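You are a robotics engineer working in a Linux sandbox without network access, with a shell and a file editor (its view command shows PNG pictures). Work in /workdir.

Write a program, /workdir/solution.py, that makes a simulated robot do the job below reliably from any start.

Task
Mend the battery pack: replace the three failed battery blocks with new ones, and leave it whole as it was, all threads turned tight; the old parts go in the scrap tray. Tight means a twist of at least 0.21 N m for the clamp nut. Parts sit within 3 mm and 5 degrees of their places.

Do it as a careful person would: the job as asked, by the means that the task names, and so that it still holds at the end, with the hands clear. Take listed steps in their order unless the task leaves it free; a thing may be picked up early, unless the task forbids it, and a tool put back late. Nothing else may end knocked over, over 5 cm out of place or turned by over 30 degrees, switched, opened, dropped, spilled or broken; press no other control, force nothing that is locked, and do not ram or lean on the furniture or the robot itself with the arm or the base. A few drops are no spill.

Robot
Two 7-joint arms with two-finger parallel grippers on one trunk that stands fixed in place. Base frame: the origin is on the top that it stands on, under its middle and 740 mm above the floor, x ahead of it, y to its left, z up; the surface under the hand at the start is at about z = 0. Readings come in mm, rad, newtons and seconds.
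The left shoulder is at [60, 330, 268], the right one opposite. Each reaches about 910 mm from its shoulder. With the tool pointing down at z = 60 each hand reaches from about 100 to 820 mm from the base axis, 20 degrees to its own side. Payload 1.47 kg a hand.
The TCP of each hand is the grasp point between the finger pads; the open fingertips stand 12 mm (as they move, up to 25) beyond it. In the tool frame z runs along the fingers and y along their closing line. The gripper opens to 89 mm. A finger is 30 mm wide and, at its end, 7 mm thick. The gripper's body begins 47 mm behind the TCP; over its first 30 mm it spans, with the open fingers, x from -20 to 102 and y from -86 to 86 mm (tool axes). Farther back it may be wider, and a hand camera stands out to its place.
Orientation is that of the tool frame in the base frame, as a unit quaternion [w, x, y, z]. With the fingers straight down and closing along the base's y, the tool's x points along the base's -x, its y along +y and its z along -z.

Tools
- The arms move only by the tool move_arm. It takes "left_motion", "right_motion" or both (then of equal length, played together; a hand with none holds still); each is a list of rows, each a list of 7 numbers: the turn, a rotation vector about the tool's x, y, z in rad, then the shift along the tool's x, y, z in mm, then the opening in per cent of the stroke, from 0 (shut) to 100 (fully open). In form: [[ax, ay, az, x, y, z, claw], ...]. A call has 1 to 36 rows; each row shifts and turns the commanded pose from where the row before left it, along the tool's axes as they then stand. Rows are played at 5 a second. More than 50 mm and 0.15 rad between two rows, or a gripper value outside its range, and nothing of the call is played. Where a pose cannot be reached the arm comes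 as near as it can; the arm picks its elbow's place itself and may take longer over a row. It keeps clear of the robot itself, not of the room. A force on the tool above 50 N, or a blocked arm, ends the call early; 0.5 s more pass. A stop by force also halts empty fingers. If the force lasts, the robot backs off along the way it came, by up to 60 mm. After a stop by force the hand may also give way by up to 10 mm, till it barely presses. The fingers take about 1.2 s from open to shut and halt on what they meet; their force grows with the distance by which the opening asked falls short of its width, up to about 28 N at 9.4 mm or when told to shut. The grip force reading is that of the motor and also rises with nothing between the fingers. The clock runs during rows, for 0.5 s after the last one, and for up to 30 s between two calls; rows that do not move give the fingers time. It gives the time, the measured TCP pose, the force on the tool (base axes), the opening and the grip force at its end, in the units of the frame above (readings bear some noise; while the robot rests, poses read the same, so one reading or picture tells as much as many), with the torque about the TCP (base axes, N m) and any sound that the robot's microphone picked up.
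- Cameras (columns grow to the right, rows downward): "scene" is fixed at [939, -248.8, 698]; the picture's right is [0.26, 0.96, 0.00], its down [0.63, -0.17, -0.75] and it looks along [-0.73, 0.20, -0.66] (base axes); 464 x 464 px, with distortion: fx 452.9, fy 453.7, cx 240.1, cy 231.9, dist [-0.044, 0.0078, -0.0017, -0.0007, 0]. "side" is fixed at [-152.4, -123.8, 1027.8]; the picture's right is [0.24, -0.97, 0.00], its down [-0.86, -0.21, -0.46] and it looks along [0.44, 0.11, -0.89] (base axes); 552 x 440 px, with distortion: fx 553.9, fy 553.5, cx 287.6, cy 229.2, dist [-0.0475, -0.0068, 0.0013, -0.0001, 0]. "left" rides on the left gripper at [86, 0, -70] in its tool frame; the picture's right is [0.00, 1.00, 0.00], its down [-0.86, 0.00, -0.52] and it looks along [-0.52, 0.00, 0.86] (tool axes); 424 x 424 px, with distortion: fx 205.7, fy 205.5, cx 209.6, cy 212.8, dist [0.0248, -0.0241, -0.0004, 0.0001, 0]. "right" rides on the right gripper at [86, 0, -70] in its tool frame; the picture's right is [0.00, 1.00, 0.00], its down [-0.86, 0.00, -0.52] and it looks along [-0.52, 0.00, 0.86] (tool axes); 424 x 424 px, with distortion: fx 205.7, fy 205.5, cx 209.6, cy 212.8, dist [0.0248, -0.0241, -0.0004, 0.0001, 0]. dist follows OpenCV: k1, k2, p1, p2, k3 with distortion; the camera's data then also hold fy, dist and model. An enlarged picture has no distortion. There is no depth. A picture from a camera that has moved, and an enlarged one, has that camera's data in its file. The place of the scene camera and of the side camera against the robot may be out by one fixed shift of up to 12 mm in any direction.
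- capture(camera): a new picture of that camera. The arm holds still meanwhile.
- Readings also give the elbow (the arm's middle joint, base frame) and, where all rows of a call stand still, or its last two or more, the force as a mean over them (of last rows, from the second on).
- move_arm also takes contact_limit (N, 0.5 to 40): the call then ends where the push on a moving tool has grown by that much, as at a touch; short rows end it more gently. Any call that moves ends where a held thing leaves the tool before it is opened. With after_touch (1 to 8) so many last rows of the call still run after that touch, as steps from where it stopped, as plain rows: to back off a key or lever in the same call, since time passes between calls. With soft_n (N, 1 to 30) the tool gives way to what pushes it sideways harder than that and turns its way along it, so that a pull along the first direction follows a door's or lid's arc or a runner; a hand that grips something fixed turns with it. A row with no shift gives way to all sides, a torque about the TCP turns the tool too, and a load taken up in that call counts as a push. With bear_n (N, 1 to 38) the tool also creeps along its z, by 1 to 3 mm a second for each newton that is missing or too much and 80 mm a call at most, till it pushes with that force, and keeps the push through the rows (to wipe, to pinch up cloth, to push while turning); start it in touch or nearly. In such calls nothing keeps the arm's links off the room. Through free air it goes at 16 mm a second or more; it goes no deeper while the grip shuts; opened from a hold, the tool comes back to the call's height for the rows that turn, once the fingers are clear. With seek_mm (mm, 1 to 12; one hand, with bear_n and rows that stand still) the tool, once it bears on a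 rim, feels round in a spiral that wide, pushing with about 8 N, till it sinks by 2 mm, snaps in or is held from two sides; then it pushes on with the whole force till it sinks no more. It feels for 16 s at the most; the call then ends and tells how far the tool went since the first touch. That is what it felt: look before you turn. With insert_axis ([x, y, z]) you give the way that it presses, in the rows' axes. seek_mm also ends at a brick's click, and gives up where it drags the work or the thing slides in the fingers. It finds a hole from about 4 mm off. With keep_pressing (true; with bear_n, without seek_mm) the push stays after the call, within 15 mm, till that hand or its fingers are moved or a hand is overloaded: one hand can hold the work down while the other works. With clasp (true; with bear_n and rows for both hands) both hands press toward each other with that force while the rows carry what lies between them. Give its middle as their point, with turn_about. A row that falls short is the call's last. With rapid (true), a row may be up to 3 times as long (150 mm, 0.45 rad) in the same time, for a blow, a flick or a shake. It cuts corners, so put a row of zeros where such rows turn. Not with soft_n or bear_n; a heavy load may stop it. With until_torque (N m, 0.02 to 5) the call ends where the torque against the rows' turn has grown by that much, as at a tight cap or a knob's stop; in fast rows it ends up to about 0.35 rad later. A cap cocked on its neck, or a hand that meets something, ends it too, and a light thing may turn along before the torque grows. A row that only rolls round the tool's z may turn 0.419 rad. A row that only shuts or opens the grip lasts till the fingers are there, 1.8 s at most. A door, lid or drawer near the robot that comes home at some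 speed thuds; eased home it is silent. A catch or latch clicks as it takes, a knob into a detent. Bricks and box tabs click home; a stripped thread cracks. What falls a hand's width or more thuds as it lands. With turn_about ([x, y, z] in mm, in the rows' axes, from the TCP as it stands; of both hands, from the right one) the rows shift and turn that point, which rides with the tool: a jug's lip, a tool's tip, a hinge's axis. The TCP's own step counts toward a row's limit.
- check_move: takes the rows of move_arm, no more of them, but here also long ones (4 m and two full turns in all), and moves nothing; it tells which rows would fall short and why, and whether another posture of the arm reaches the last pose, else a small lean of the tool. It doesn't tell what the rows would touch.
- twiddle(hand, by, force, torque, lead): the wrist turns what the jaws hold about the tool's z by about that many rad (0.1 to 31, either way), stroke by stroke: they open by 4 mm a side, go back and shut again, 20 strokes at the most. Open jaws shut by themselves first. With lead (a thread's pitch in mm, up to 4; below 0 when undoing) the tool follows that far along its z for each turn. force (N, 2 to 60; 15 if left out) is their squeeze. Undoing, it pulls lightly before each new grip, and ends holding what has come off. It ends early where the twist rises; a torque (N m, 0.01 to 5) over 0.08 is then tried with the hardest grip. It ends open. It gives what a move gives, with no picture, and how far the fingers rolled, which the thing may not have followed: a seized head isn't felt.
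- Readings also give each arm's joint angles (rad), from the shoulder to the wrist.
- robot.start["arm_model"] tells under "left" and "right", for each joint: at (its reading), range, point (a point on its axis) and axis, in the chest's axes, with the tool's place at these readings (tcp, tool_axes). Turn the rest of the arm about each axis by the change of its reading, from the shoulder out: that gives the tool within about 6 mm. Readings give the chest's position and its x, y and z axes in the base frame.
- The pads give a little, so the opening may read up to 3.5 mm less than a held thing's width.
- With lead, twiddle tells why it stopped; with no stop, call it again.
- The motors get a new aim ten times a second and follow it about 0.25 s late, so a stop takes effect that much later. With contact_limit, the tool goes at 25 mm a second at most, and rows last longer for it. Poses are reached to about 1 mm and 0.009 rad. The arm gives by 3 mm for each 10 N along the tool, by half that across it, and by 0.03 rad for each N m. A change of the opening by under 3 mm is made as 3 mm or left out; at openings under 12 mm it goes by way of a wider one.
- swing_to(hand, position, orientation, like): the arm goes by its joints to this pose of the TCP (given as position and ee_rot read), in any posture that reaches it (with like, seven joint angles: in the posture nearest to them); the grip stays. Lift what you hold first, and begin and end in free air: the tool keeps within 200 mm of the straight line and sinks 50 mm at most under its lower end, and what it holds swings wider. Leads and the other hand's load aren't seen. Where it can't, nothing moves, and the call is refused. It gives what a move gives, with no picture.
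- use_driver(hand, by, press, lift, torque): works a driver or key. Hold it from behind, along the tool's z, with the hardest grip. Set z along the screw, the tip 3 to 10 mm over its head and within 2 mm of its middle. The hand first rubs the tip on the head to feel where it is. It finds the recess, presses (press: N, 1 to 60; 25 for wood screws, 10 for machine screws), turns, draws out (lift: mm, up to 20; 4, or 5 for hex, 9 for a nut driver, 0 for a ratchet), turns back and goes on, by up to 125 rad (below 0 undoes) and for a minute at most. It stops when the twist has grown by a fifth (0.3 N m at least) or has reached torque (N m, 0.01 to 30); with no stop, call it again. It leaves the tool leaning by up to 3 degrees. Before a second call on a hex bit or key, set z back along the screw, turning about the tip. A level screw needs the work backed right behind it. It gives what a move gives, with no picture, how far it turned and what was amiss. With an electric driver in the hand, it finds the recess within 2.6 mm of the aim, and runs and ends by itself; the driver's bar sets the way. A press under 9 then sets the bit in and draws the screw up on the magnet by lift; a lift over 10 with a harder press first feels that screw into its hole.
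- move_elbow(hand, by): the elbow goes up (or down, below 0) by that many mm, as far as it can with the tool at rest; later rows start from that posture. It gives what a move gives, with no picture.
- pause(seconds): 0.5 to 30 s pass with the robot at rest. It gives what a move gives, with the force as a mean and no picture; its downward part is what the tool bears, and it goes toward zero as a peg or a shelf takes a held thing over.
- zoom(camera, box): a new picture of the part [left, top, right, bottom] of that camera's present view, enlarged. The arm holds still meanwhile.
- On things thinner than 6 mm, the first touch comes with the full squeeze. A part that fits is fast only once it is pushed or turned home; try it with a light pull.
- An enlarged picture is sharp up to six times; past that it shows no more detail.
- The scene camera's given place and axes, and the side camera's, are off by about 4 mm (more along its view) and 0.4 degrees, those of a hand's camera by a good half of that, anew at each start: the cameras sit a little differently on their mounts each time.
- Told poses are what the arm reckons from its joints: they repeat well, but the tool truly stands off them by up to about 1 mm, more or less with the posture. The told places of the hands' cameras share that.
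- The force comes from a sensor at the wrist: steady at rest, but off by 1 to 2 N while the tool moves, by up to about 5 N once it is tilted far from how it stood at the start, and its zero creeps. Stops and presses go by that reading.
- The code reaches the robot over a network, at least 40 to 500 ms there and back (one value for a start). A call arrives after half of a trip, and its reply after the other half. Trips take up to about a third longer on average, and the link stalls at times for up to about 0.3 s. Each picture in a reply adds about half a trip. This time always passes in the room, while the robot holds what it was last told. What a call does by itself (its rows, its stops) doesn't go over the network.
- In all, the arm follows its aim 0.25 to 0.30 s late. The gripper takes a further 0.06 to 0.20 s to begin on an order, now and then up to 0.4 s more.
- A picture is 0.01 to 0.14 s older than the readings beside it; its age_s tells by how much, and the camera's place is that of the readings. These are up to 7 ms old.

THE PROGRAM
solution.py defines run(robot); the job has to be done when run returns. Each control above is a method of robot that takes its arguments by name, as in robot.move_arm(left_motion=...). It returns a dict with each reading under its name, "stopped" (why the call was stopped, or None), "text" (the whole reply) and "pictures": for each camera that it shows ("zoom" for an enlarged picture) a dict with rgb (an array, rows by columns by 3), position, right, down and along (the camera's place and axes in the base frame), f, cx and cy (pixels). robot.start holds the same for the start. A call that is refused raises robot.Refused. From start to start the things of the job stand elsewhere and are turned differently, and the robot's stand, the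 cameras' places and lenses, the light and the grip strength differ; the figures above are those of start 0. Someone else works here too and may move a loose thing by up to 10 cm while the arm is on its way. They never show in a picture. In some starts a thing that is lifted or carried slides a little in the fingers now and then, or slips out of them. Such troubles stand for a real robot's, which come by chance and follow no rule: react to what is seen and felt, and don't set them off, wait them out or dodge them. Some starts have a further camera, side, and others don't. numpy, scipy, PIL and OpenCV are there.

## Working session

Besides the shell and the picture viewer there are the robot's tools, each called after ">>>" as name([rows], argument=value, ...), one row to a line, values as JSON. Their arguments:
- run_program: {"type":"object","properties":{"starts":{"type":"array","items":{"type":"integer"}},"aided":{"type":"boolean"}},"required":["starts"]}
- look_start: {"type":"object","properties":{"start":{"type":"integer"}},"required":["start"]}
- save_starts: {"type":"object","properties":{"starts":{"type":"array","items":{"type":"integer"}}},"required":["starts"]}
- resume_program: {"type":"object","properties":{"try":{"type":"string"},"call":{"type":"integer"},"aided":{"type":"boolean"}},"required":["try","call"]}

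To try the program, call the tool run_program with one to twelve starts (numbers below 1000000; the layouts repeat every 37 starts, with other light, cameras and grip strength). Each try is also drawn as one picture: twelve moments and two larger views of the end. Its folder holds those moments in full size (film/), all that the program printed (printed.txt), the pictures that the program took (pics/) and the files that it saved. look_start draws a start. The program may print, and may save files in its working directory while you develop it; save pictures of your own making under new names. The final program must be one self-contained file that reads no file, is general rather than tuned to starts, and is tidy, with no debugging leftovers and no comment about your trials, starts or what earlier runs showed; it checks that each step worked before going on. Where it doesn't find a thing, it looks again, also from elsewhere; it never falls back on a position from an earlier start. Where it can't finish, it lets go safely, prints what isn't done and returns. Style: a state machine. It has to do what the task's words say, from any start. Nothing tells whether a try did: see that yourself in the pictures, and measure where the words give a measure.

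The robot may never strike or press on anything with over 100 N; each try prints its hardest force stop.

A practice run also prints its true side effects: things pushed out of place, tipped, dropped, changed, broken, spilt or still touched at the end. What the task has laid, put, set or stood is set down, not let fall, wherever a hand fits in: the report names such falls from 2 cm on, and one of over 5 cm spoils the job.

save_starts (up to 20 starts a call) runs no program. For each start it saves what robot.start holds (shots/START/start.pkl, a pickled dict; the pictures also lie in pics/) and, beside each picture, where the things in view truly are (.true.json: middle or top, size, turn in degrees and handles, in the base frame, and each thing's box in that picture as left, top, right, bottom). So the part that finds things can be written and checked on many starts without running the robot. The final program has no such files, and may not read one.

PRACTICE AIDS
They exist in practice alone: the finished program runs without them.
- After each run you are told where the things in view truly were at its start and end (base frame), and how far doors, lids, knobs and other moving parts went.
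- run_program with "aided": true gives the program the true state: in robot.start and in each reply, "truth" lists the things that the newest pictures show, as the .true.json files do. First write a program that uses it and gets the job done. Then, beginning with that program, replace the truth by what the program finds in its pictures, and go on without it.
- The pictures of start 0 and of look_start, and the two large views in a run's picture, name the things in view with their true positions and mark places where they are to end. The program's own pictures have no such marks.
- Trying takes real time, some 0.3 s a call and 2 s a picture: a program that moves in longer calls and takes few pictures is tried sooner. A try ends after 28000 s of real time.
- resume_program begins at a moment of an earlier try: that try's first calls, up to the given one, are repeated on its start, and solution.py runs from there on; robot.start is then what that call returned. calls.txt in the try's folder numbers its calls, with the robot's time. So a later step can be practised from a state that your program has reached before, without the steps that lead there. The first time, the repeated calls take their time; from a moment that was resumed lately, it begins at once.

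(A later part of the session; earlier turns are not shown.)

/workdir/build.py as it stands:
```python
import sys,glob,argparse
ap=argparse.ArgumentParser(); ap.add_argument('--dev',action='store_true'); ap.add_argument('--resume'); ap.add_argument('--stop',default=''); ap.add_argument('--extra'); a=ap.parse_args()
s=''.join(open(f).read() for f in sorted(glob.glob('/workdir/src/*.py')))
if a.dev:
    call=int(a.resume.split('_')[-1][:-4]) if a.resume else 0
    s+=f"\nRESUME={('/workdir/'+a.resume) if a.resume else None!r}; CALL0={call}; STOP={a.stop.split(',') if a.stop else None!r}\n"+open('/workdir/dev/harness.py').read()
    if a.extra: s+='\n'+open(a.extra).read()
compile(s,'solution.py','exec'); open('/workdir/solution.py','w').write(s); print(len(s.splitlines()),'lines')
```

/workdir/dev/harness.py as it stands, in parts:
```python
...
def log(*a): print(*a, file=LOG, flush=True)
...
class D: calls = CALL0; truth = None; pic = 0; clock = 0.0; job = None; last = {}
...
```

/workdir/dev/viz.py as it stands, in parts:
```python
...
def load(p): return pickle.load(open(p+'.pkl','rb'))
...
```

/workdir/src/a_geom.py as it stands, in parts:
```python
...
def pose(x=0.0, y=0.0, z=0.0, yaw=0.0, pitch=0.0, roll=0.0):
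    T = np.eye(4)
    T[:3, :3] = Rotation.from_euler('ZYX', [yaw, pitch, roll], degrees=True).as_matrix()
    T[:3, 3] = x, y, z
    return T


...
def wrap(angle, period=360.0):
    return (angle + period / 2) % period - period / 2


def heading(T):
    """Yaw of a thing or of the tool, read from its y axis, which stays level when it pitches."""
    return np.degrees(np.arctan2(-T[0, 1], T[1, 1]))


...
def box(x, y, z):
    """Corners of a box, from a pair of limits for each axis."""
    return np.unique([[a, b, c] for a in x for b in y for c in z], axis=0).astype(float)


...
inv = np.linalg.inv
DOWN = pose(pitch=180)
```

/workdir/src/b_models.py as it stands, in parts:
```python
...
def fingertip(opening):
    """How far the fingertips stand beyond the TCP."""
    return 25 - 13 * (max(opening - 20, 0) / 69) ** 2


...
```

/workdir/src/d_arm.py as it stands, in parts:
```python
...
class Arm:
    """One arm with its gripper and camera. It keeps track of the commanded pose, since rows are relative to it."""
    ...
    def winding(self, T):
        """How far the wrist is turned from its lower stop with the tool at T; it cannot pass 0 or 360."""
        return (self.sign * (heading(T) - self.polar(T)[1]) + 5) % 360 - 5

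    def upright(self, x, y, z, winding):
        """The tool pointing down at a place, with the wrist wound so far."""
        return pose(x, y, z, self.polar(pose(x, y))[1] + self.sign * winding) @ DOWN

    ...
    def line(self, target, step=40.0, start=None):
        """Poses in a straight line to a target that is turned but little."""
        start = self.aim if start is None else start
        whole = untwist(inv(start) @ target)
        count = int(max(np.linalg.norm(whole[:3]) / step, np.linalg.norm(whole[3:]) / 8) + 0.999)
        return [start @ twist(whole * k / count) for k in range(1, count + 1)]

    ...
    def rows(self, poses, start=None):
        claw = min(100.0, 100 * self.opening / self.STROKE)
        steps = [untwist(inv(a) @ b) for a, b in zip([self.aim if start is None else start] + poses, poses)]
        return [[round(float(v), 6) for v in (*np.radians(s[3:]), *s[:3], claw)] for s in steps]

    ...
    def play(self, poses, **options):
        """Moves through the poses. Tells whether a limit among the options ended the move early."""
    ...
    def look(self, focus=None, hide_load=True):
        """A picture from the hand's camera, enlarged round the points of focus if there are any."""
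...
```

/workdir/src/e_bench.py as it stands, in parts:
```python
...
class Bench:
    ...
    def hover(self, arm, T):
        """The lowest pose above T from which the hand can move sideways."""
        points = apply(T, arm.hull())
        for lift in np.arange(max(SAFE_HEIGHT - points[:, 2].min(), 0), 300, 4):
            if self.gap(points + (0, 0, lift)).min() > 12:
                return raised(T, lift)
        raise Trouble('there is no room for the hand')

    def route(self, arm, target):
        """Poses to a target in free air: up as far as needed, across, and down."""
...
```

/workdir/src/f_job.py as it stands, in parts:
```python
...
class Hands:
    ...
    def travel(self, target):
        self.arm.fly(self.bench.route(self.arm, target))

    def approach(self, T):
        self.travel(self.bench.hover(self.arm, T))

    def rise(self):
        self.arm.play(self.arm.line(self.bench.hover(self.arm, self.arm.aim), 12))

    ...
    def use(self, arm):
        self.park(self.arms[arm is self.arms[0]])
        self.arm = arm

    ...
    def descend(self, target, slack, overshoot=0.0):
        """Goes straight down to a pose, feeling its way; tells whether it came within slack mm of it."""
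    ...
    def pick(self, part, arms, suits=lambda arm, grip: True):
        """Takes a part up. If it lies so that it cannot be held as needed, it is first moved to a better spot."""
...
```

```bash
cd /workdir; grep -E '===|FIT|TROUBLE|DETECT|heard|HELD|left the tool' runs/016_start3/log.txt | grep -v 'FIT measure' | cut -c1-190 | head -75
```

```text
=== scrap_block failed block call 183 t 0
   FIT sight v1 FAILED_BLOCK q0.97 d[-0.26  0.11 -0.   -0.    0.    0.03] err[ 0.34  0.23 -0.  ] dyaw0.1 tilt0 
   FIT sight v2 TRAY q0.72 d[-0.89 -0.02 -0.    0.    0.    0.27] err[-0.11  0.02 -0.  ] dyaw0.1 tilt0 
   HELD [ 0.11 -0.07 61.35 -0.12  0.01 -0.09] change [-0.07 -0.07  0.05  0.    0.12  0.09]
   FIT sight v4 FAILED_BLOCK q0.84 d[-0.4  -0.22 -0.   -0.    0.    0.08] err[ 0.85 -0.1  -0.  ] dyaw-0.2 tilt0 
=== scrap_block failed block call 199 t 347
   FIT sight v5 FAILED_BLOCK q0.86 d[ 0.07 -0.04 -0.   -0.   -0.    0.04] err[ 0.5   0.08 -0.  ] dyaw0.1 tilt0 
206 357.6 r pick/rise n8  p[365.7, 11.4, 124.5] y179.9 j50 F[-0.1  0.2  1. ] T0.0 w0.0 stopped in row 5 (right hand): the held thing left the tool; the commanded pose is now the measured one
!!! TROUBLE scrap_block the failed block slipped out of the fingers
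=== recover failed block call 206 t 358
   FIT sight v6 FAILED_BLOCK q0.92 d[-0.15 -0.54 -0.    0.   -0.   -0.01] err[ 0.28  0.58 -0.  ] dyaw0.1 tilt0 
=== scrap_block failed block call 208 t 359
   FIT sight v7 FAILED_BLOCK q0.91 d[-0.16 -0.54 -0.    0.   -0.    0.  ] err[ 0.27  0.58 -0.  ] dyaw0.1 tilt0 
   FIT sight v8 TRAY q0.84 d[-0.57 -0.46 -0.    0.   -0.    0.  ] err[ 0.46  0.48 -0.  ] dyaw0.1 tilt0 
   HELD [  0.12   0.04  62.13  -0.46  -0.54 179.83] change [ 0.02 -0.04  0.08  0.   -0.05  0.16]
   FIT sight v10 FAILED_BLOCK q0.98 d[-0.35 -1.44 -0.    0.   -0.    0.04] err[ 0.53 -0.05 -0.  ] dyaw0.0 tilt0 
=== scrap_block failed block call 224 t 380
   FIT sight v11 FAILED_BLOCK q0.96 d[ 0.09  0.17  0.   -0.   -0.    0.06] err[0.41 0.29 0.  ] dyaw0.1 tilt0 
   FIT sight v12 TRAY q0.43 d[ 0.5   0.33 -0.    0.   -0.    0.02] err[-0.04  0.15 -0.  ] dyaw0.1 tilt0 
   DETECT v13 TRAY [(0.58, 345, -340, 0), (-9.0, 5, -680, 164), (-9.0, 5, -680, 164), (-9.0, 5, -680, 164), (-9.0, 5, -680, 164), (-9.0, 5, -680, 164)]
!!! TROUBLE scrap_block the scrap tray is not where it was
=== recover failed block call 237 t 401
   HELD [-0.39 -0.6  61.97  0.1   0.11 -0.07] change [ 0.16 -0.6  -0.56  0.01 -0.24  0.07]
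   FIT sight v15 FAILED_BLOCK q0.98 d[-1.02  0.44 -0.    0.    0.    0.1 ] err[ 0.26  0.38 -0.  ] dyaw-0.0 tilt0 
   DETECT v16 TRAY [(0.64, 348, -344, 180), (0.1, 360, -184, 101), (0.09, 148, -60, 129), (0.07, 636, -44, 113), (0.06, 332, -504, 97), (0.06, 424, 40, 133)]
=== scrap_block failed block call 249 t 426
   FIT sight v18 FAILED_BLOCK q0.98 d[-0.05  0.17 -0.    0.    0.   -0.02] err[ 0.36  0.22 -0.  ] dyaw-0.0 tilt0 
   FIT sight v19 FAILED_BLOCK q0.90 d[-0.59 -0.15 -0.    0.    0.   -0.03] err[ 0.89  0.52 -0.  ] dyaw-0.1 tilt0 
   FIT sight v20 TRAY q0.36 d[ 2.01 -4.03  0.    0.   -0.    0.23] err[1.01 0.04 0.  ] dyaw0.1 tilt0 
   DETECT v21 TRAY [(0.57, 344, -340, 180), (-9.0, 8, -684, 95), (-9.0, 8, -684, 95), (-9.0, 8, -684, 95), (-9.0, 8, -684, 95), (-9.0, 8, -684, 95)]
!!! TROUBLE scrap_block the scrap tray is not where it was
=== recover failed block call 264 t 450
   HELD [ 0.85 -0.33 65.34 -0.14  0.27 -0.14] change [-0.11 -0.34 -4.04  0.01  0.17  0.14]
   FIT sight v23 FAILED_BLOCK q0.98 d[ 0.77  0.38 -0.    0.    0.   -0.03] err[ 0.37  0.59 -0.  ] dyaw0.0 tilt0 
   DETECT v24 TRAY [(0.65, 348, -344, 180), (0.1, 360, -184, 101), (0.09, 148, -60, 129), (0.07, 632, -52, 113), (0.06, 332, -504, 97), (0.06, 420, 36, 135)]
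=== scrap_block failed block call 276 t 472
   FIT sight v26 FAILED_BLOCK q0.93 d[-0.05 -0.04 -0.    0.    0.    0.01] err[ 0.42  0.64 -0.  ] dyaw0.1 tilt0 
   FIT sight v27 FAILED_BLOCK q0.89 d[-0.34 -0.02 -0.    0.    0.   -0.01] err[ 0.74  0.75 -0.  ] dyaw0.0 tilt0 
   FIT sight v28 TRAY q0.47 d[ 1.85 -3.94  0.    0.   -0.    0.26] err[ 1.16 -0.06  0.  ] dyaw0.1 tilt0 
   HELD [ 0.71 -0.54 60.86  0.1   0.2  -0.11] change [-0.12 -0.54  0.24  0.01  0.19  0.11]
   FIT sight v30 FAILED_BLOCK q0.85 d[ 1.18 -0.37 -0.    0.    0.    0.07] err[ 0.64  0.56 -0.  ] dyaw0.5 tilt0 
=== fit_block  call 294 t 501
   FIT sight v31 NEW_BLOCK q0.10 d[-2.42  1.41  0.   -0.    0.   -1.39] err[-7.86 -2.78  0.  ] dyaw0.7 tilt0 
   DETECT v32 NEW_BLOCK [(0.91, 458, 392, -73), (0.42, 440, 380, -42), (0.41, 480, 390, -110), (0.39, 478, 318, 106), (0.37, 502, 368, -160), (0.35, 432, 335, 31)]
   FIT sight v33 NEW_BLOCK q0.74 d[-0.3  -2.08  0.   -0.   -0.   -1.85] err[-0.57 -0.82  0.  ] dyaw0.3 tilt0 
   FIT sight v34 NEW_BLOCK q0.73 d[-0.15 -0.24  0.    0.    0.   -0.01] err[-0.84 -0.74  0.  ] dyaw0.3 tilt0 
   HELD [  -0.58    0.58   66.64    0.16   -0.09 -179.78] change [ 0.01 -0.57 -5.15  0.01  0.01 -0.22]
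   FIT sight v36 NEW_BLOCK q0.76 d[ 0.58  0.1   0.   -0.   -0.   -0.02] err[-1.4   0.22  0.  ] dyaw0.1 tilt0 
=== fit_block  call 316 t 533
   FIT sight v37 NEW_BLOCK q0.75 d[ 2.16  4.32  0.   -0.   -0.    2.98] err[-1.68  0.26  0.  ] dyaw-0.4 tilt0 
   FIT sight v38 NEW_BLOCK q0.73 d[ 0.02 -0.11  0.    0.   -0.    0.01] err[-1.76  0.18  0.  ] dyaw-0.4 tilt0 
   HELD [   0.19    0.59   65.16   -0.25   -0.38 -179.78] change [ 0.09 -0.58 -3.36  0.01 -0.15 -0.22]
   FIT sight v40 NEW_BLOCK q0.76 d[ 0.02  0.6   0.   -0.   -0.    0.09] err[-1.74  0.24  0.  ] dyaw0.2 tilt0 
=== fit_block  call 331 t 553
   FIT sight v41 NEW_BLOCK q0.72 d[-0.91  4.42  0.    0.   -0.    2.18] err[-0.74 -0.59  0.  ] dyaw-0.5 tilt0 
   FIT sight v42 NEW_BLOCK q0.68 d[-0.54 -0.07  0.   -0.    0.   -0.19] err[-1.2 -0.3  0. ] dyaw-0.7 tilt0 
   HELD [ -3.02   0.35  63.12  23.35   0.31 178.48] change [-0.06 -0.35  0.3   0.01  0.08  0.03]
   FIT sight v44 NEW_BLOCK q0.73 d[ 0.52  0.03  0.    0.   -0.    0.14] err[-1.39 -0.34  0.  ] dyaw0.3 tilt0 
   FIT sight v45 NEW_BLOCK q0.75 d[ 0.42 -0.23  0.   -0.   -0.    0.03] err[-1.13 -0.75  0.  ] dyaw0.3 tilt0 
   FIT sight v46 NEW_BLOCK q0.73 d[-0.35 -0.04  0.   -0.    0.    0.04] err[-1.46 -0.61  0.  ] dyaw0.3 tilt0 
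357 590.9 l pick/rise n7  p[359.0, 380.5, 141.4] y150.1 j17 F[0.1 0.4 0.2] T0.0 w0.0 stopped in row 7 (left hand): the held thing left the tool; the commanded pose is now the measured one
!!! TROUBLE fit_block the new block slipped out of the fingers
=== recover  call 357 t 591
   DETECT v47 NEW_BLOCK [(0.9, 368, -115, 0), (0.89, 368, 50, 0), (0.89, 368, -75, 0), (0.89, 368, -32, 0), (0.88, 368, 10, 0), (0.77, 370, -52, 25)]
   DETECT v47 NEW_BLOCK [(0.86, 365, 50, 0), (0.84, 365, -32, 0), (0.84, 368, 10, 0), (0.84, 365, -72, 0), (0.82, 368, -115, 0), (0.77, 370, -92, 25)]
   DETECT v47 NEW_BLOCK [(0.88, 365, 52, 0), (0.87, 365, -30, 0), (0.86, 365, 12, 0), (0.86, 365, -72, 0), (0.84, 368, -115, 0), (0.71, 368, -92, 25)]
   DETECT v47 NEW_BLOCK [(0.89, 365, 52, 0), (0.87, 365, -32, 0), (0.86, 365, 10, 0), (0.86, 365, -72, 0), (0.84, 368, -115, 0), (0.71, 368, -92, 25)]
!!! TROUBLE survey not everything is to be seen
=== recover  call 375 t 650
   DETECT v55 NEW_BLOCK [(0.9, 368, -115, 0), (0.9, 368, 10, 0), (0.89, 368, 50, 0), (0.88, 368, -75, 0), (0.88, 368, -32, 0), (0.77, 370, -52, 25)]
   DETECT v55 NEW_BLOCK [(0.87, 365, 50, 0), (0.86, 368, 10, 0), (0.85, 365, -32, 0), (0.84, 365, -72, 0), (0.82, 368, -115, 0), (0.76, 370, -12, -29)]
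   DETECT v55 NEW_BLOCK [(0.89, 365, 52, 0), (0.88, 365, -30, 0), (0.86, 365, 10, 0), (0.86, 365, -72, 0), (0.84, 368, -115, 0), (0.71, 368, -92, 25)]
   DETECT v55 NEW_BLOCK [(0.89, 365, 52, 0), (0.87, 365, -30, 0), (0.87, 365, 10, 0), (0.86, 365, -72, 0), (0.84, 368, -115, 0), (0.71, 368, -92, 25)]
!!! TROUBLE survey not everything is to be seen
=== recover  call 393 t 715
```

View /workdir/runs/016_start3/film.png

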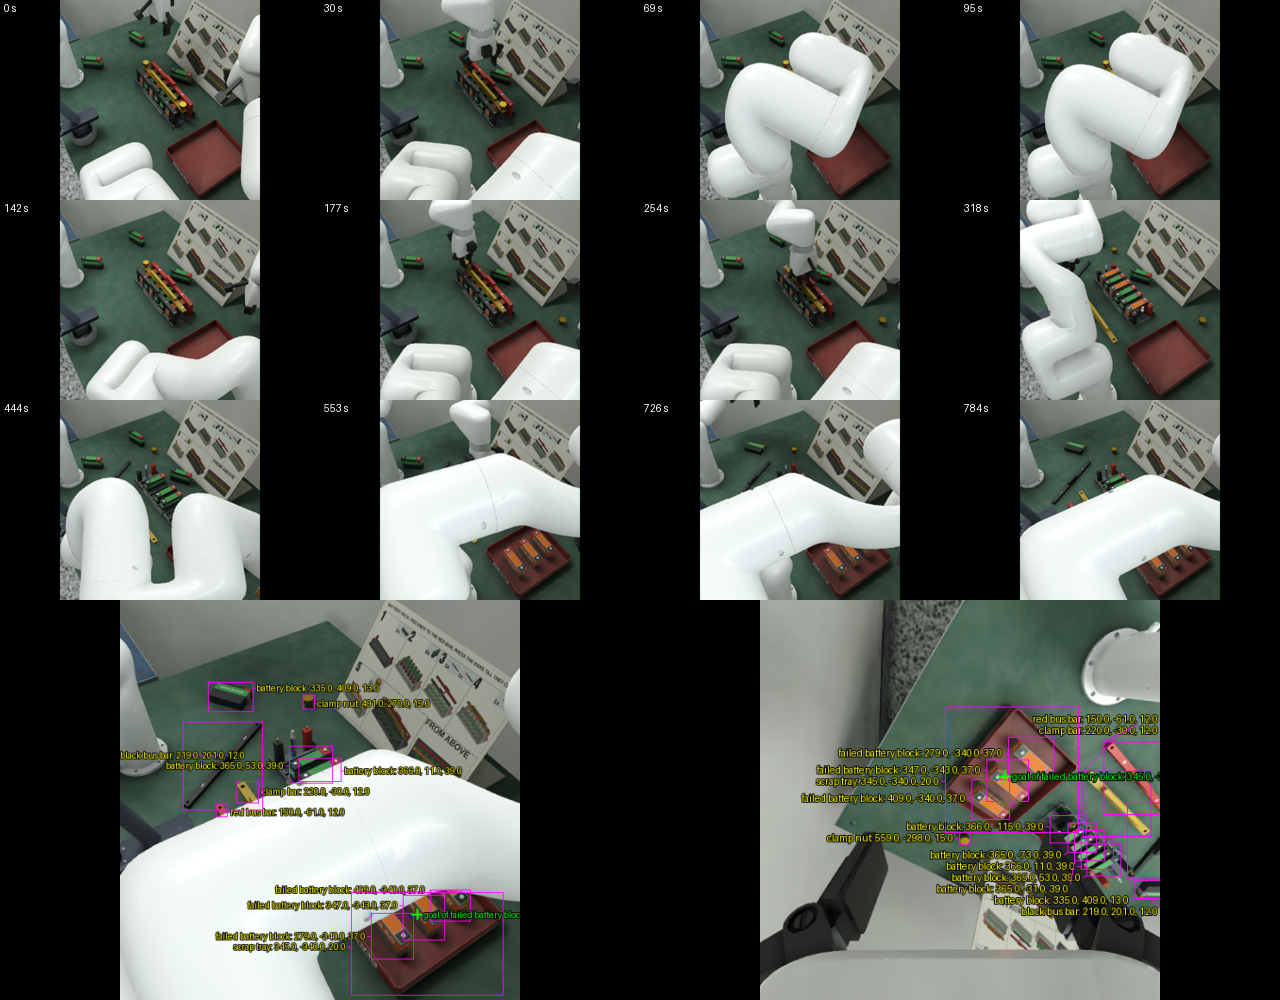

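```bash
cd /workdir && python dev/fv.py 4 1 016_start3:47,48,49,50,51,52,53,54,35,39,11,13; python - <<'E'
import pickle
d=pickle.load(open('/workdir/runs/016_start3/v/047.pkl','rb'))
for t in d['truth']: print(t)
E
```

```text
{'name': 'battery block', 'centre': [366.0, 11.0, 39.0], 'size': [25.0, 96.0, 66.0], 'yaw': -90.0, 'tilt': 0, 'foot_top_z': [6.0, 72.0]}
{'name': 'battery block', 'centre': [365.0, 53.0, 39.0], 'size': [25.0, 96.0, 66.0], 'yaw': -90.0, 'tilt': 0, 'foot_top_z': [6.0, 72.0]}
{'name': 'battery block', 'centre': [366.0, -115.0, 39.0], 'size': [25.0, 96.0, 66.0], 'yaw': -90.0, 'tilt': 0, 'foot_top_z': [6.0, 72.0]}
{'name': 'battery block', 'centre': [365.0, -31.0, 39.0], 'size': [25.0, 96.0, 66.0], 'yaw': -90.0, 'tilt': 0, 'foot_top_z': [6.0, 72.0]}
{'name': 'battery block', 'centre': [365.0, -73.0, 39.0], 'size': [25.0, 96.0, 66.0], 'yaw': -90.0, 'tilt': 0, 'foot_top_z': [6.0, 72.0]}
{'name': 'battery block', 'centre': [335.0, 409.0, 13.0], 'size': [25.0, 96.0, 66.0], 'yaw': -144.0, 'tilt': 90, 'foot_top_z': [0.0, 25.0]}
{'name': 'clamp bar', 'centre': [220.0, -30.0, 12.0], 'size': [306.0, 20.0, 24.0], 'yaw': -90.0, 'tilt': 0, 'foot_top_z': [0.0, 24.0]}
{'name': 'red bus bar', 'centre': [150.0, -61.0, 12.0], 'size': [298.0, 16.0, 24.0], 'yaw': -90.0, 'tilt': 0, 'foot_top_z': [0.0, 24.0]}
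{'name': 'black bus bar', 'centre': [219.0, 201.0, 12.0], 'size': [298.0, 16.0, 24.0], 'yaw': -150.0, 'tilt': 0, 'foot_top_z': [0.0, 24.0]}
{'name': 'clamp nut', 'centre': [491.0, 270.0, 15.0], 'size': [28.0, 28.0, 30.0], 'yaw': 122.0, 'tilt': 0, 'foot_top_z': [0.0, 30.0]}
{'name': 'clamp nut', 'centre': [559.0, -298.0, 15.0], 'size': [28.0, 28.0, 30.0], 'yaw': 56.0, 'tilt': 0, 'foot_top_z': [0.0, 30.0]}
{'name': 'failed battery block', 'centre': [347.0, -343.0, 37.0], 'size': [25.0, 96.0, 66.0], 'yaw': -1.0, 'tilt': 0, 'foot_top_z': [4.0, 70.0]}
{'name': 'failed battery block', 'centre': [279.0, -340.0, 37.0], 'size': [25.0, 96.0, 66.0], 'yaw': 0.0, 'tilt': 0, 'foot_top_z': [4.0, 70.0]}
{'name': 'failed battery block', 'centre': [409.0, -340.0, 37.0], 'size': [25.0, 96.0, 66.0], 'yaw': 0.0, 'tilt': 0, 'foot_top_z': [4.0, 70.0]}
{'name': 'scrap tray', 'top': [345.0, -340.0, 4.0], 'size': [192.0, 232.0], 'yaw': -90.0}
{'name': 'scrap tray', 'centre': [345.0, -340.0, 20.0], 'size': [200.0, 240.0, 40.0], 'yaw': -90.0, 'tilt': 0, 'foot_top_z': [0.0, 40.0]}
```

View /workdir/tmp/m.png

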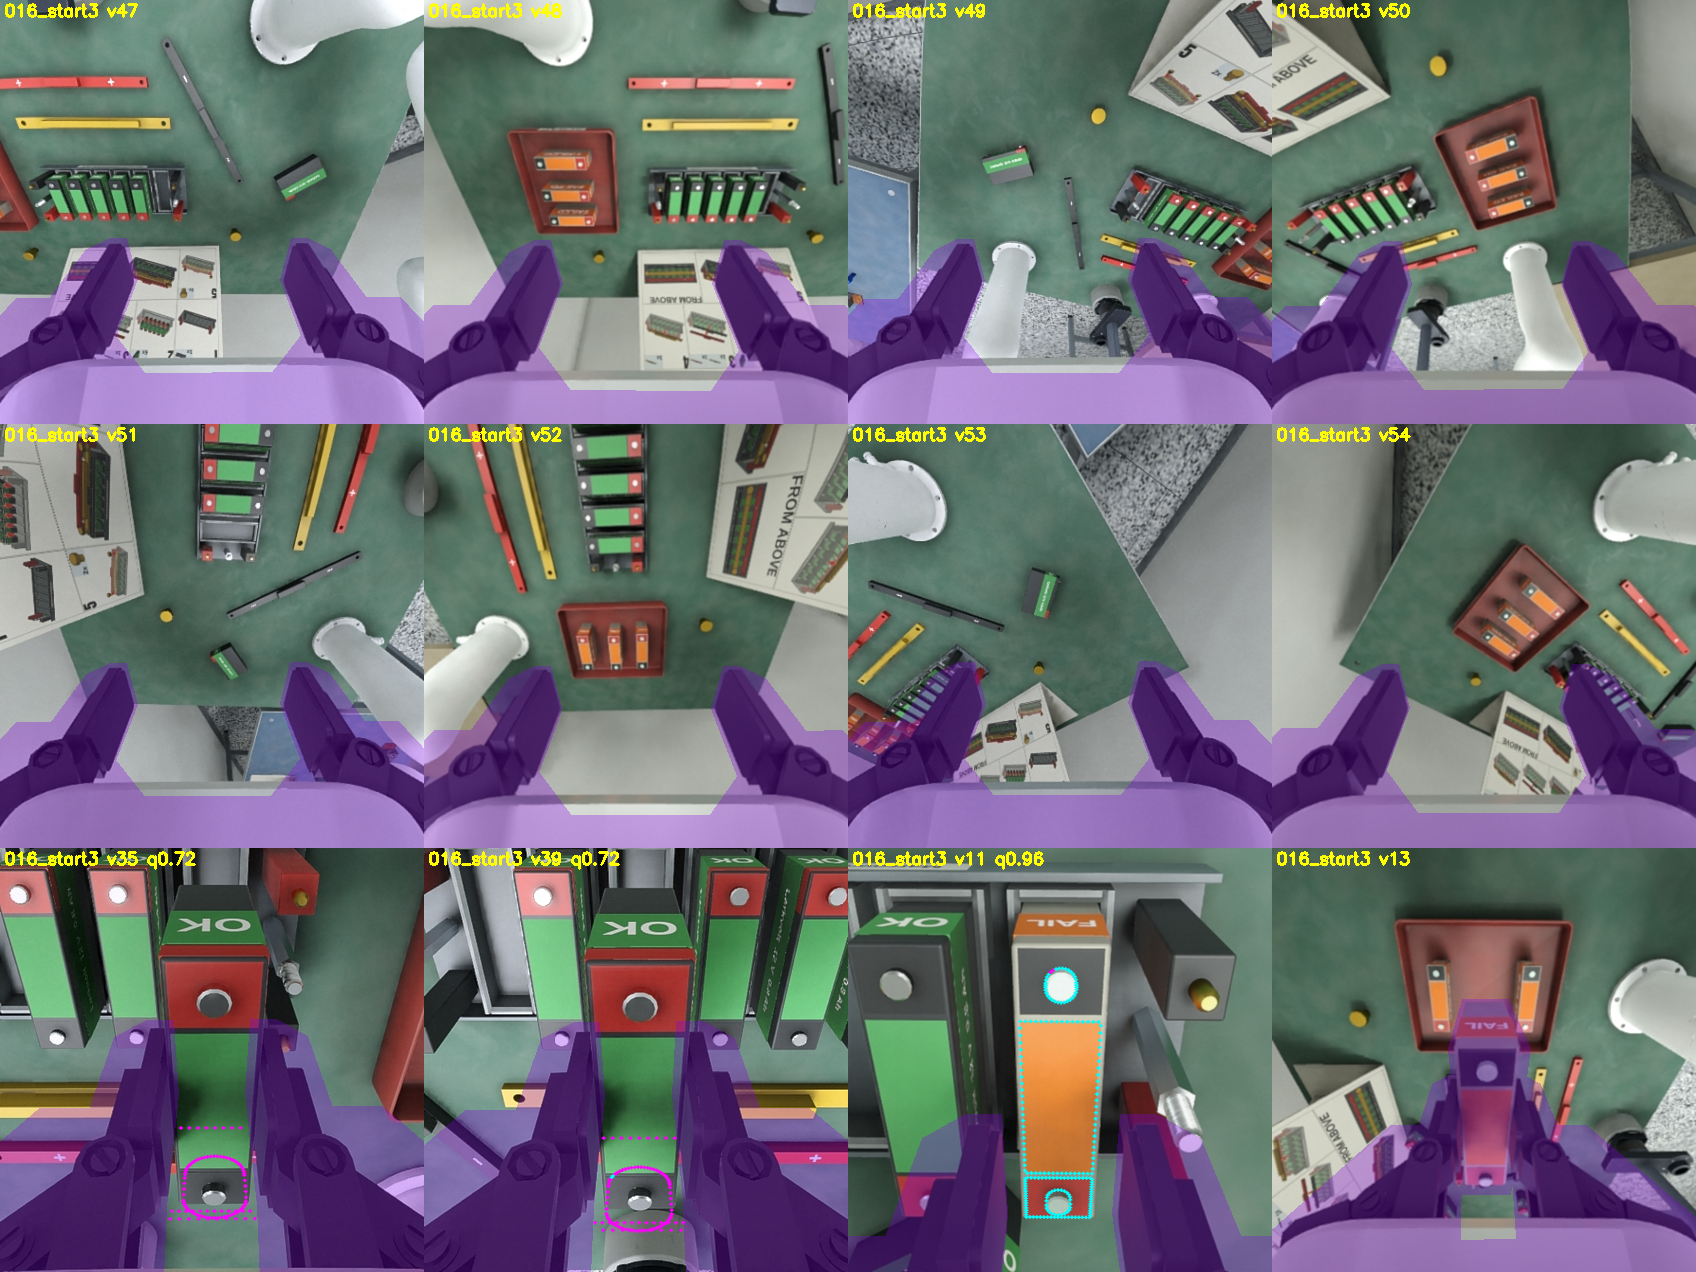

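```bash
cd /workdir && cat > dev/x2.py <<'E'
def true_list(job):
    job.arm.look()
    return D.truth
def show_truth(name, near):
    ts = [t for t in D.truth if t['name'] == name and 'centre' in t]
    t = min(ts, key=lambda t: np.linalg.norm(np.array(t['centre'][:2]) - near[:2])) if ts else None
    log('   TRUTH', t); return t
def orbit(job, centre, name, half=150, h=270, ws=(40, 130, 220, 310)):
    arm = job.arm; arm.opening = Arm.STROKE
    for w in (ws if arm.winding(arm.aim) < 180 else ws[::-1]):
        job.travel(arm.upright(centre[0], centre[1], h, w))
        v = arm.look(box((centre[0]-half, centre[0]+half), (centre[1]-half, centre[1]+half), (0, 80)))
    log('   ORBIT', name, 'last view', v.n); return show_truth(name, centre)
def drop(job, part, arms, goal, k, name):
    job.pick(part, arms); arm = job.arm
    path = job.bench.route(arm, job.bench.hover(arm, goal @ inv(arm.held)))
    k = int(k * len(path)) if k < 1 else k
    path = path[:k + 4]; rows = arm.rows(path)
    for r in rows[k:]: r[6] = 100 * (part.model.grasp.width + 16) / 88.8
    arm.readings = D.robot.move_arm(**{arm.side + '_motion': rows[:36]}); arm.aim = arm.pose; arm.opening = arm.width
    at = (path[min(k, len(path) - 1)] @ arm.held)[:3, 3]; arm.load = None; part.place = 'unknown'
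    log('   DROP', name, at)
    job.rise(); return orbit(job, at, name, 190 if 'bar' in name else 120)
def flick(job, T, side_w, run, rise, z0):
    """T: level frame at the near face's foot, y pointing the way of the push"""
    arm = job.arm; arm.opening = 80
    for flip in (0, 180):
        tool = T @ pose(0, 40 - 5, z0 + fingertip(80), flip) @ DOWN
        if 25 < arm.winding(tool) < 330: break
    job.approach(tool); job.descend(tool, 2)
    d = T[:3, 1]
    p1 = pose(*(d * 5)) @ tool; p2 = pose(*(d * run + (0, 0, rise))) @ p1
    arm.play([p1] + arm.line(p2, 3, p1)); job.rise()
def experiment(job):
    L, R = job.arms
    job.use(L)
    for bar, name in ((job.bus_bars[1], 'black bus bar'), (job.clamp, 'clamp bar')):
        L.opening = 80; job.approach(bar.pose @ pose(z=60) @ DOWN if 25 < L.winding(bar.pose @ DOWN) < 330 else bar.pose @ pose(z=60, yaw=180) @ DOWN)
        s = 1 if bar is job.clamp else 1
        P = bar.pose if (bar.pose[0, 1] > 0) else bar.pose @ pose(yaw=180)
        flick(job, P @ pose(y=-7), 0, 26, 6, 17)
        t = orbit(job, bar.pose[:3, 3], name, 150, 230, (60, 240))
        if t['tilt'] > 45:
            c = np.array(t['centre']); P2 = pose(c[0], c[1], 0, heading(P) + wrap(t['yaw'] - heading(P), 180) + 180)
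            flick(job, P2 @ pose(y=-12), 0, 25, 20, 7)
            t = orbit(job, bar.pose[:3, 3], name, 150, 230, (60,))
        bar.pose = pose(*t['centre'][:2], 0, t['yaw'])
    drop(job, job.nuts[1], [L], pose(365, 130, 86), 1, 'clamp nut')
    b = [b for b in job.spares if b.pose[1, 3] > 380][0]
    t = drop(job, b, [L], pose(365, 95, 6), 2, 'battery block')
    drop(job, job.bus_bars[1], [L], job.bus_bars[1].seat, 0.75, 'black bus bar')
    drop(job, job.failed[0], [R], job.tray.pose, 1, 'failed battery block')
    drop(job, job.nuts[0], [R], pose(365, -150, 86), 1, 'clamp nut')
E
python build.py --dev --resume runs/015_start3/state_183.pkl --extra dev/x2.py
```

```text
1369 lines
```

>>> resume_program(try="015_start3", call=183, aided=true)

```text
start 3: the program ran to its end; ended at 520 s after 131 calls; force stops 0; side effects: none; picture: runs/017_start3/film.png
truly, at the start (base frame, mm): battery block middle [489.0, 30.0, 33.0], turned -147.0 degrees; battery block middle [365.0, 53.0, 39.0], turned -90.0 degrees; battery block middle [456.0, 393.0, 33.0], turned -165.0 degrees; battery block middle [365.0, -31.0, 39.0], turned -90.0 degrees; battery block middle [365.0, -73.0, 39.0], turned -90.0 degrees; battery block middle [183.0, 342.0, 33.0], turned -129.0 degrees; clamp bar middle [365.0, -10.0, 80.0], turned -90.0 degrees; red bus bar middle [403.0, -10.0, 84.0], turned -90.0 degrees; black bus bar middle [327.0, -10.0, 84.0], turned -90.0 degrees; clamp nut middle [365.0, 130.0, 91.0], turned -90.0 degrees; clamp nut middle [365.0, -150.0, 91.0], turned -90.0 degrees; failed battery block middle [365.0, 95.0, 39.0], turned -90.0 degrees; failed battery block middle [365.0, 11.0, 39.0], turned -90.0 degrees; failed battery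 block middle [365.0, -115.0, 39.0], turned -90.0 degrees; scrap tray top [345.0, -340.0, 4.0], turned -90.0 degrees; scrap tray middle [345.0, -340.0, 20.0], turned -90.0 degrees
truly, at the end (base frame, mm): battery block middle [489.0, 30.0, 33.0], turned -147.0 degrees; battery block middle [373.0, 52.0, 39.0], turned -86.0 degrees; battery block middle [506.0, 294.0, 13.0], turned -166.0 degrees; battery block middle [379.0, -32.0, 39.0], turned -87.0 degrees; battery block middle [380.0, -74.0, 39.0], turned -87.0 degrees; battery block middle [183.0, 342.0, 33.0], turned -129.0 degrees; clamp bar middle [238.0, -32.0, 12.0], turned -92.0 degrees; red bus bar middle [150.0, -61.0, 12.0], turned -90.0 degrees; black bus bar middle [281.0, 43.0, 48.0], turned 34.0 degrees; clamp nut middle [504.0, 404.0, 15.0], turned -117.0 degrees; clamp nut middle [559.0, -298.0, 15.0], turned 56.0 degrees; failed battery block middle [370.0, 94.0, 39.0], turned -86.0 degrees; failed battery block middle [376.0, 10.0, 39.0], turned -87.0 degrees; failed battery block middle [384.0, -115.0, 39.0], turned -87.0 degrees; scrap tray top [345.0, -340.0, 4.0], turned -90.0 degrees; battery cradle middle [377.0, -11.0, 43.0], turned -87.0 degrees
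                ~~~~~~~~~~^^^^^
  File "solution.py", line 1368, in experiment
    drop(job, job.failed[0], [R], job.tray.pose, 1, 'failed battery block')
    ~~~~^^^^^^^^^^^^^^^^^^^^^^^^^^^^^^^^^^^^^^^^^^^^^^^^^^^^^^^^^^^^^^^^^^^
  File "solution.py", line 1331, in drop
    job.pick(part, arms); arm = job.arm
    ~~~~~~~~^^^^^^^^^^^^
  File "solution.py", line 823, in pick
    good = self.reach_for(part, arms, suits)
  File "solution.py", line 806, in reach_for
    raise Trouble(f'the fingers do not get round the {part.name}')
<run_path>.Trouble: the fingers do not get round the failed block

clock 520 calls 314
```

```bash
cd /workdir; grep -E '===|TROUBLE|TRUTH|ORBIT|DROP|heard|Error|File' runs/017_start3/log.txt | cut -c1-200
```

```text
   ORBIT black bus bar last view 2
   TRUTH {'name': 'black bus bar', 'centre': [231.0, 180.0, 12.0], 'size': [298.0, 16.0, 24.0], 'yaw': -150.0, 'tilt': 0, 'foot_top_z': [0.0, 24.0]}
   ORBIT clamp bar last view 4
   TRUTH {'name': 'clamp bar', 'centre': [238.0, -32.0, 12.0], 'size': [306.0, 20.0, 24.0], 'yaw': -92.0, 'tilt': 0, 'foot_top_z': [0.0, 24.0]}
216 386.9 l run/experiment n5  p[472.2, 250.4, 141.1] y-166.6 j29 F[0.1 0.5 0. ] T0.0 w43.9 heard: thud
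   DROP clamp nut [485.27 265.23 102.  ]
   ORBIT clamp nut last view 11
   TRUTH {'name': 'clamp nut', 'centre': [504.0, 404.0, 15.0], 'size': [28.0, 28.0, 30.0], 'yaw': -117.0, 'tilt': 180, 'foot_top_z': [0.0, 30.0]}
   DROP battery block [438.32 335.37 100.  ]
   ORBIT battery block last view 19
   TRUTH {'name': 'battery block', 'centre': [506.0, 294.0, 13.0], 'size': [25.0, 96.0, 66.0], 'yaw': -166.0, 'tilt': 90, 'foot_top_z': [0.0, 25.0]}
   DROP black bus bar [305.6   33.37 100.  ]
   ORBIT black bus bar last view 30
   TRUTH {'name': 'black bus bar', 'centre': [281.0, 43.0, 48.0], 'size': [298.0, 16.0, 24.0], 'yaw': 34.0, 'tilt': 157, 'foot_top_z': [-11.0, 108.0]}
  File "solution.py", line 1311, in run
  File "solution.py", line 1368, in experiment
  File "solution.py", line 1331, in drop
  File "solution.py", line 823, in pick
  File "solution.py", line 806, in reach_for
```

```bash
cd /workdir && head -32 runs/017_start3/log.txt | cut -c1-170; python dev/fv.py 4 1 017_start3:8,9,10,11,16,17,18,19,27,28,29,30
```

```text
184 327.6 r travel/fly n18  p[330.5, -500.2, 380.2] y-91.9 j-94 F[ 0.1 -0.3  0.4] T-0.01 w88.8
185 331.7 l travel/fly n17  p[219.6, 201.2, 95.7] y-150.2 j68 F[0.3 0.6 0.6] T0.0 w80.0
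186 332.7 l travel/fly n2  p[233.8, 177.1, 95.6] y-150.2 j69 F[-0.1  0.4  0.2] T-0.02 w80.0
187 333.5 l descend/fly n1  p[233.6, 177.3, 95.6] y-150.2 j69 F[-0.2  0.3  0.4] T-0.01 w80.0
188 336.6 l descend/feel n8 [4] p[233.8, 176.4, 32.6] y-150.3 j69 F[0.1 0.4 0.5] T0.01 w80.0
189 339.2 l experiment/flick n10  p[249.7, 149.9, 39.3] y-150.3 j71 F[-1.   0.7  1.8] T0.03 w80.0
190 341.1 l flick/rise n6  p[248.5, 149.9, 100.5] y-150.3 j71 F[0.2 0.5 0.3] T-0.01 w80.0
191 342.9 l travel/fly n6  p[219.1, 200.9, 230.2] y-158.8 j62 F[-0.2  0.3  0.2] T-0.01 w88.8
193 348.2 l travel/fly n23  p[219.8, 201.3, 231.0] y21.1 j-79 F[0.1 0.6 0. ] T-0.01 w88.8
   ORBIT black bus bar last view 2
   TRUTH {'name': 'black bus bar', 'centre': [231.0, 180.0, 12.0], 'size': [298.0, 16.0, 24.0], 'yaw': -150.0, 'tilt': 0, 'foot_top_z': [0.0, 24.0]}
195 351.5 l travel/fly n13  p[218.7, -29.1, 91.7] y90.0 j-22 F[-0.3  0.6 -0.2] T-0.02 w80.0
196 353.3 l travel/fly n2  p[246.7, -28.9, 115.2] y89.8 j-25 F[0.  0.5 0.3] T-0.01 w80.0
197 354.1 l descend/fly n1  p[246.8, -29.1, 115.4] y89.8 j-25 F[-0.1  0.5  0.2] T-0.01 w80.0
198 358.2 l descend/feel n11 [4] p[246.3, -29.3, 32.4] y89.9 j-39 F[0.2 0.4 0.1] T-0.01 w80.0
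199 360.8 l experiment/flick n10  p[273.3, -31.9, 40.6] y89.5 j-41 F[-10.4  -0.2   4.8] T0.03 w78.9
200 362.8 l flick/rise n7  p[278.7, -28.7, 116.0] y89.8 j-32 F[0.  0.2 0.1] T-0.01 w80.0
201 366.5 l travel/fly n15  p[218.0, -28.5, 231.3] y-6.1 j-105 F[-0.2  0.1  0.4] T-0.03 w88.8
203 372.0 l travel/fly n24  p[218.6, -29.2, 230.6] y174.0 j66 F[0.  0.5 0.1] T0.0 w88.8
   ORBIT clamp bar last view 4
   TRUTH {'name': 'clamp bar', 'centre': [238.0, -32.0, 12.0], 'size': [306.0, 20.0, 24.0], 'yaw': -92.0, 'tilt': 0, 'foot_top_z': [0.0, 24.0]}
205 check every row is in reach
206 375.8 l travel/fly n14  p[488.7, 270.4, 93.0] y-135.1 j43 F[0.  0.4 0.3] T-0.01 w39.6
   FIT sight v5 NUT q0.84 d[ 0.96 -0.02  0.    0.    0.   -0.38] err[-0.79  0.56  0.  ] dyaw0.0 tilt0 
208 376.7 l descend/fly n1  p[489.8, 269.9, 92.7] y-135.6 j42 F[0.1 0.4 0.3] T-0.01 w39.6
209 379.3 l descend/feel n4 [4] p[490.5, 270.0, 62.6] y-135.6 j36 F[ 0.   0.5 -0.1] T0.01 w39.6
   FIT sight v6 NUT q0.80 d[ 0.46 -0.08  0.   -0.    0.   -0.24] err[-0.4   0.83  0.  ] dyaw0.0 tilt0 
211 380.2 l descend/fly n1  p[490.6, 270.1, 62.6] y-135.6 j36 F[0.  0.4 0. ] T0.0 w39.6
212 381.8 l descend/feel n4 [4] p[491.2, 270.8, 38.4] y-135.6 j32 F[0.2 0.5 0.2] T-0.01 w39.6
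   FIT sight v7 NUT q0.63 d[-0.97  0.14 -0.   -0.   -0.    0.85] err[-1.2   0.25 -0.  ] dyaw0.0 tilt0 
214 383.3 l grip/set_fingers n1  p[491.0, 270.7, 38.5] y-135.6 j32 F[-0.   0.4  0.2] T-0.02 w27.1
215 385.3 l pick/rise n7  p[490.4, 270.7, 119.2] y-135.6 j48 F[-0.1  0.5 -0.8] T-0.02 w27.1
```

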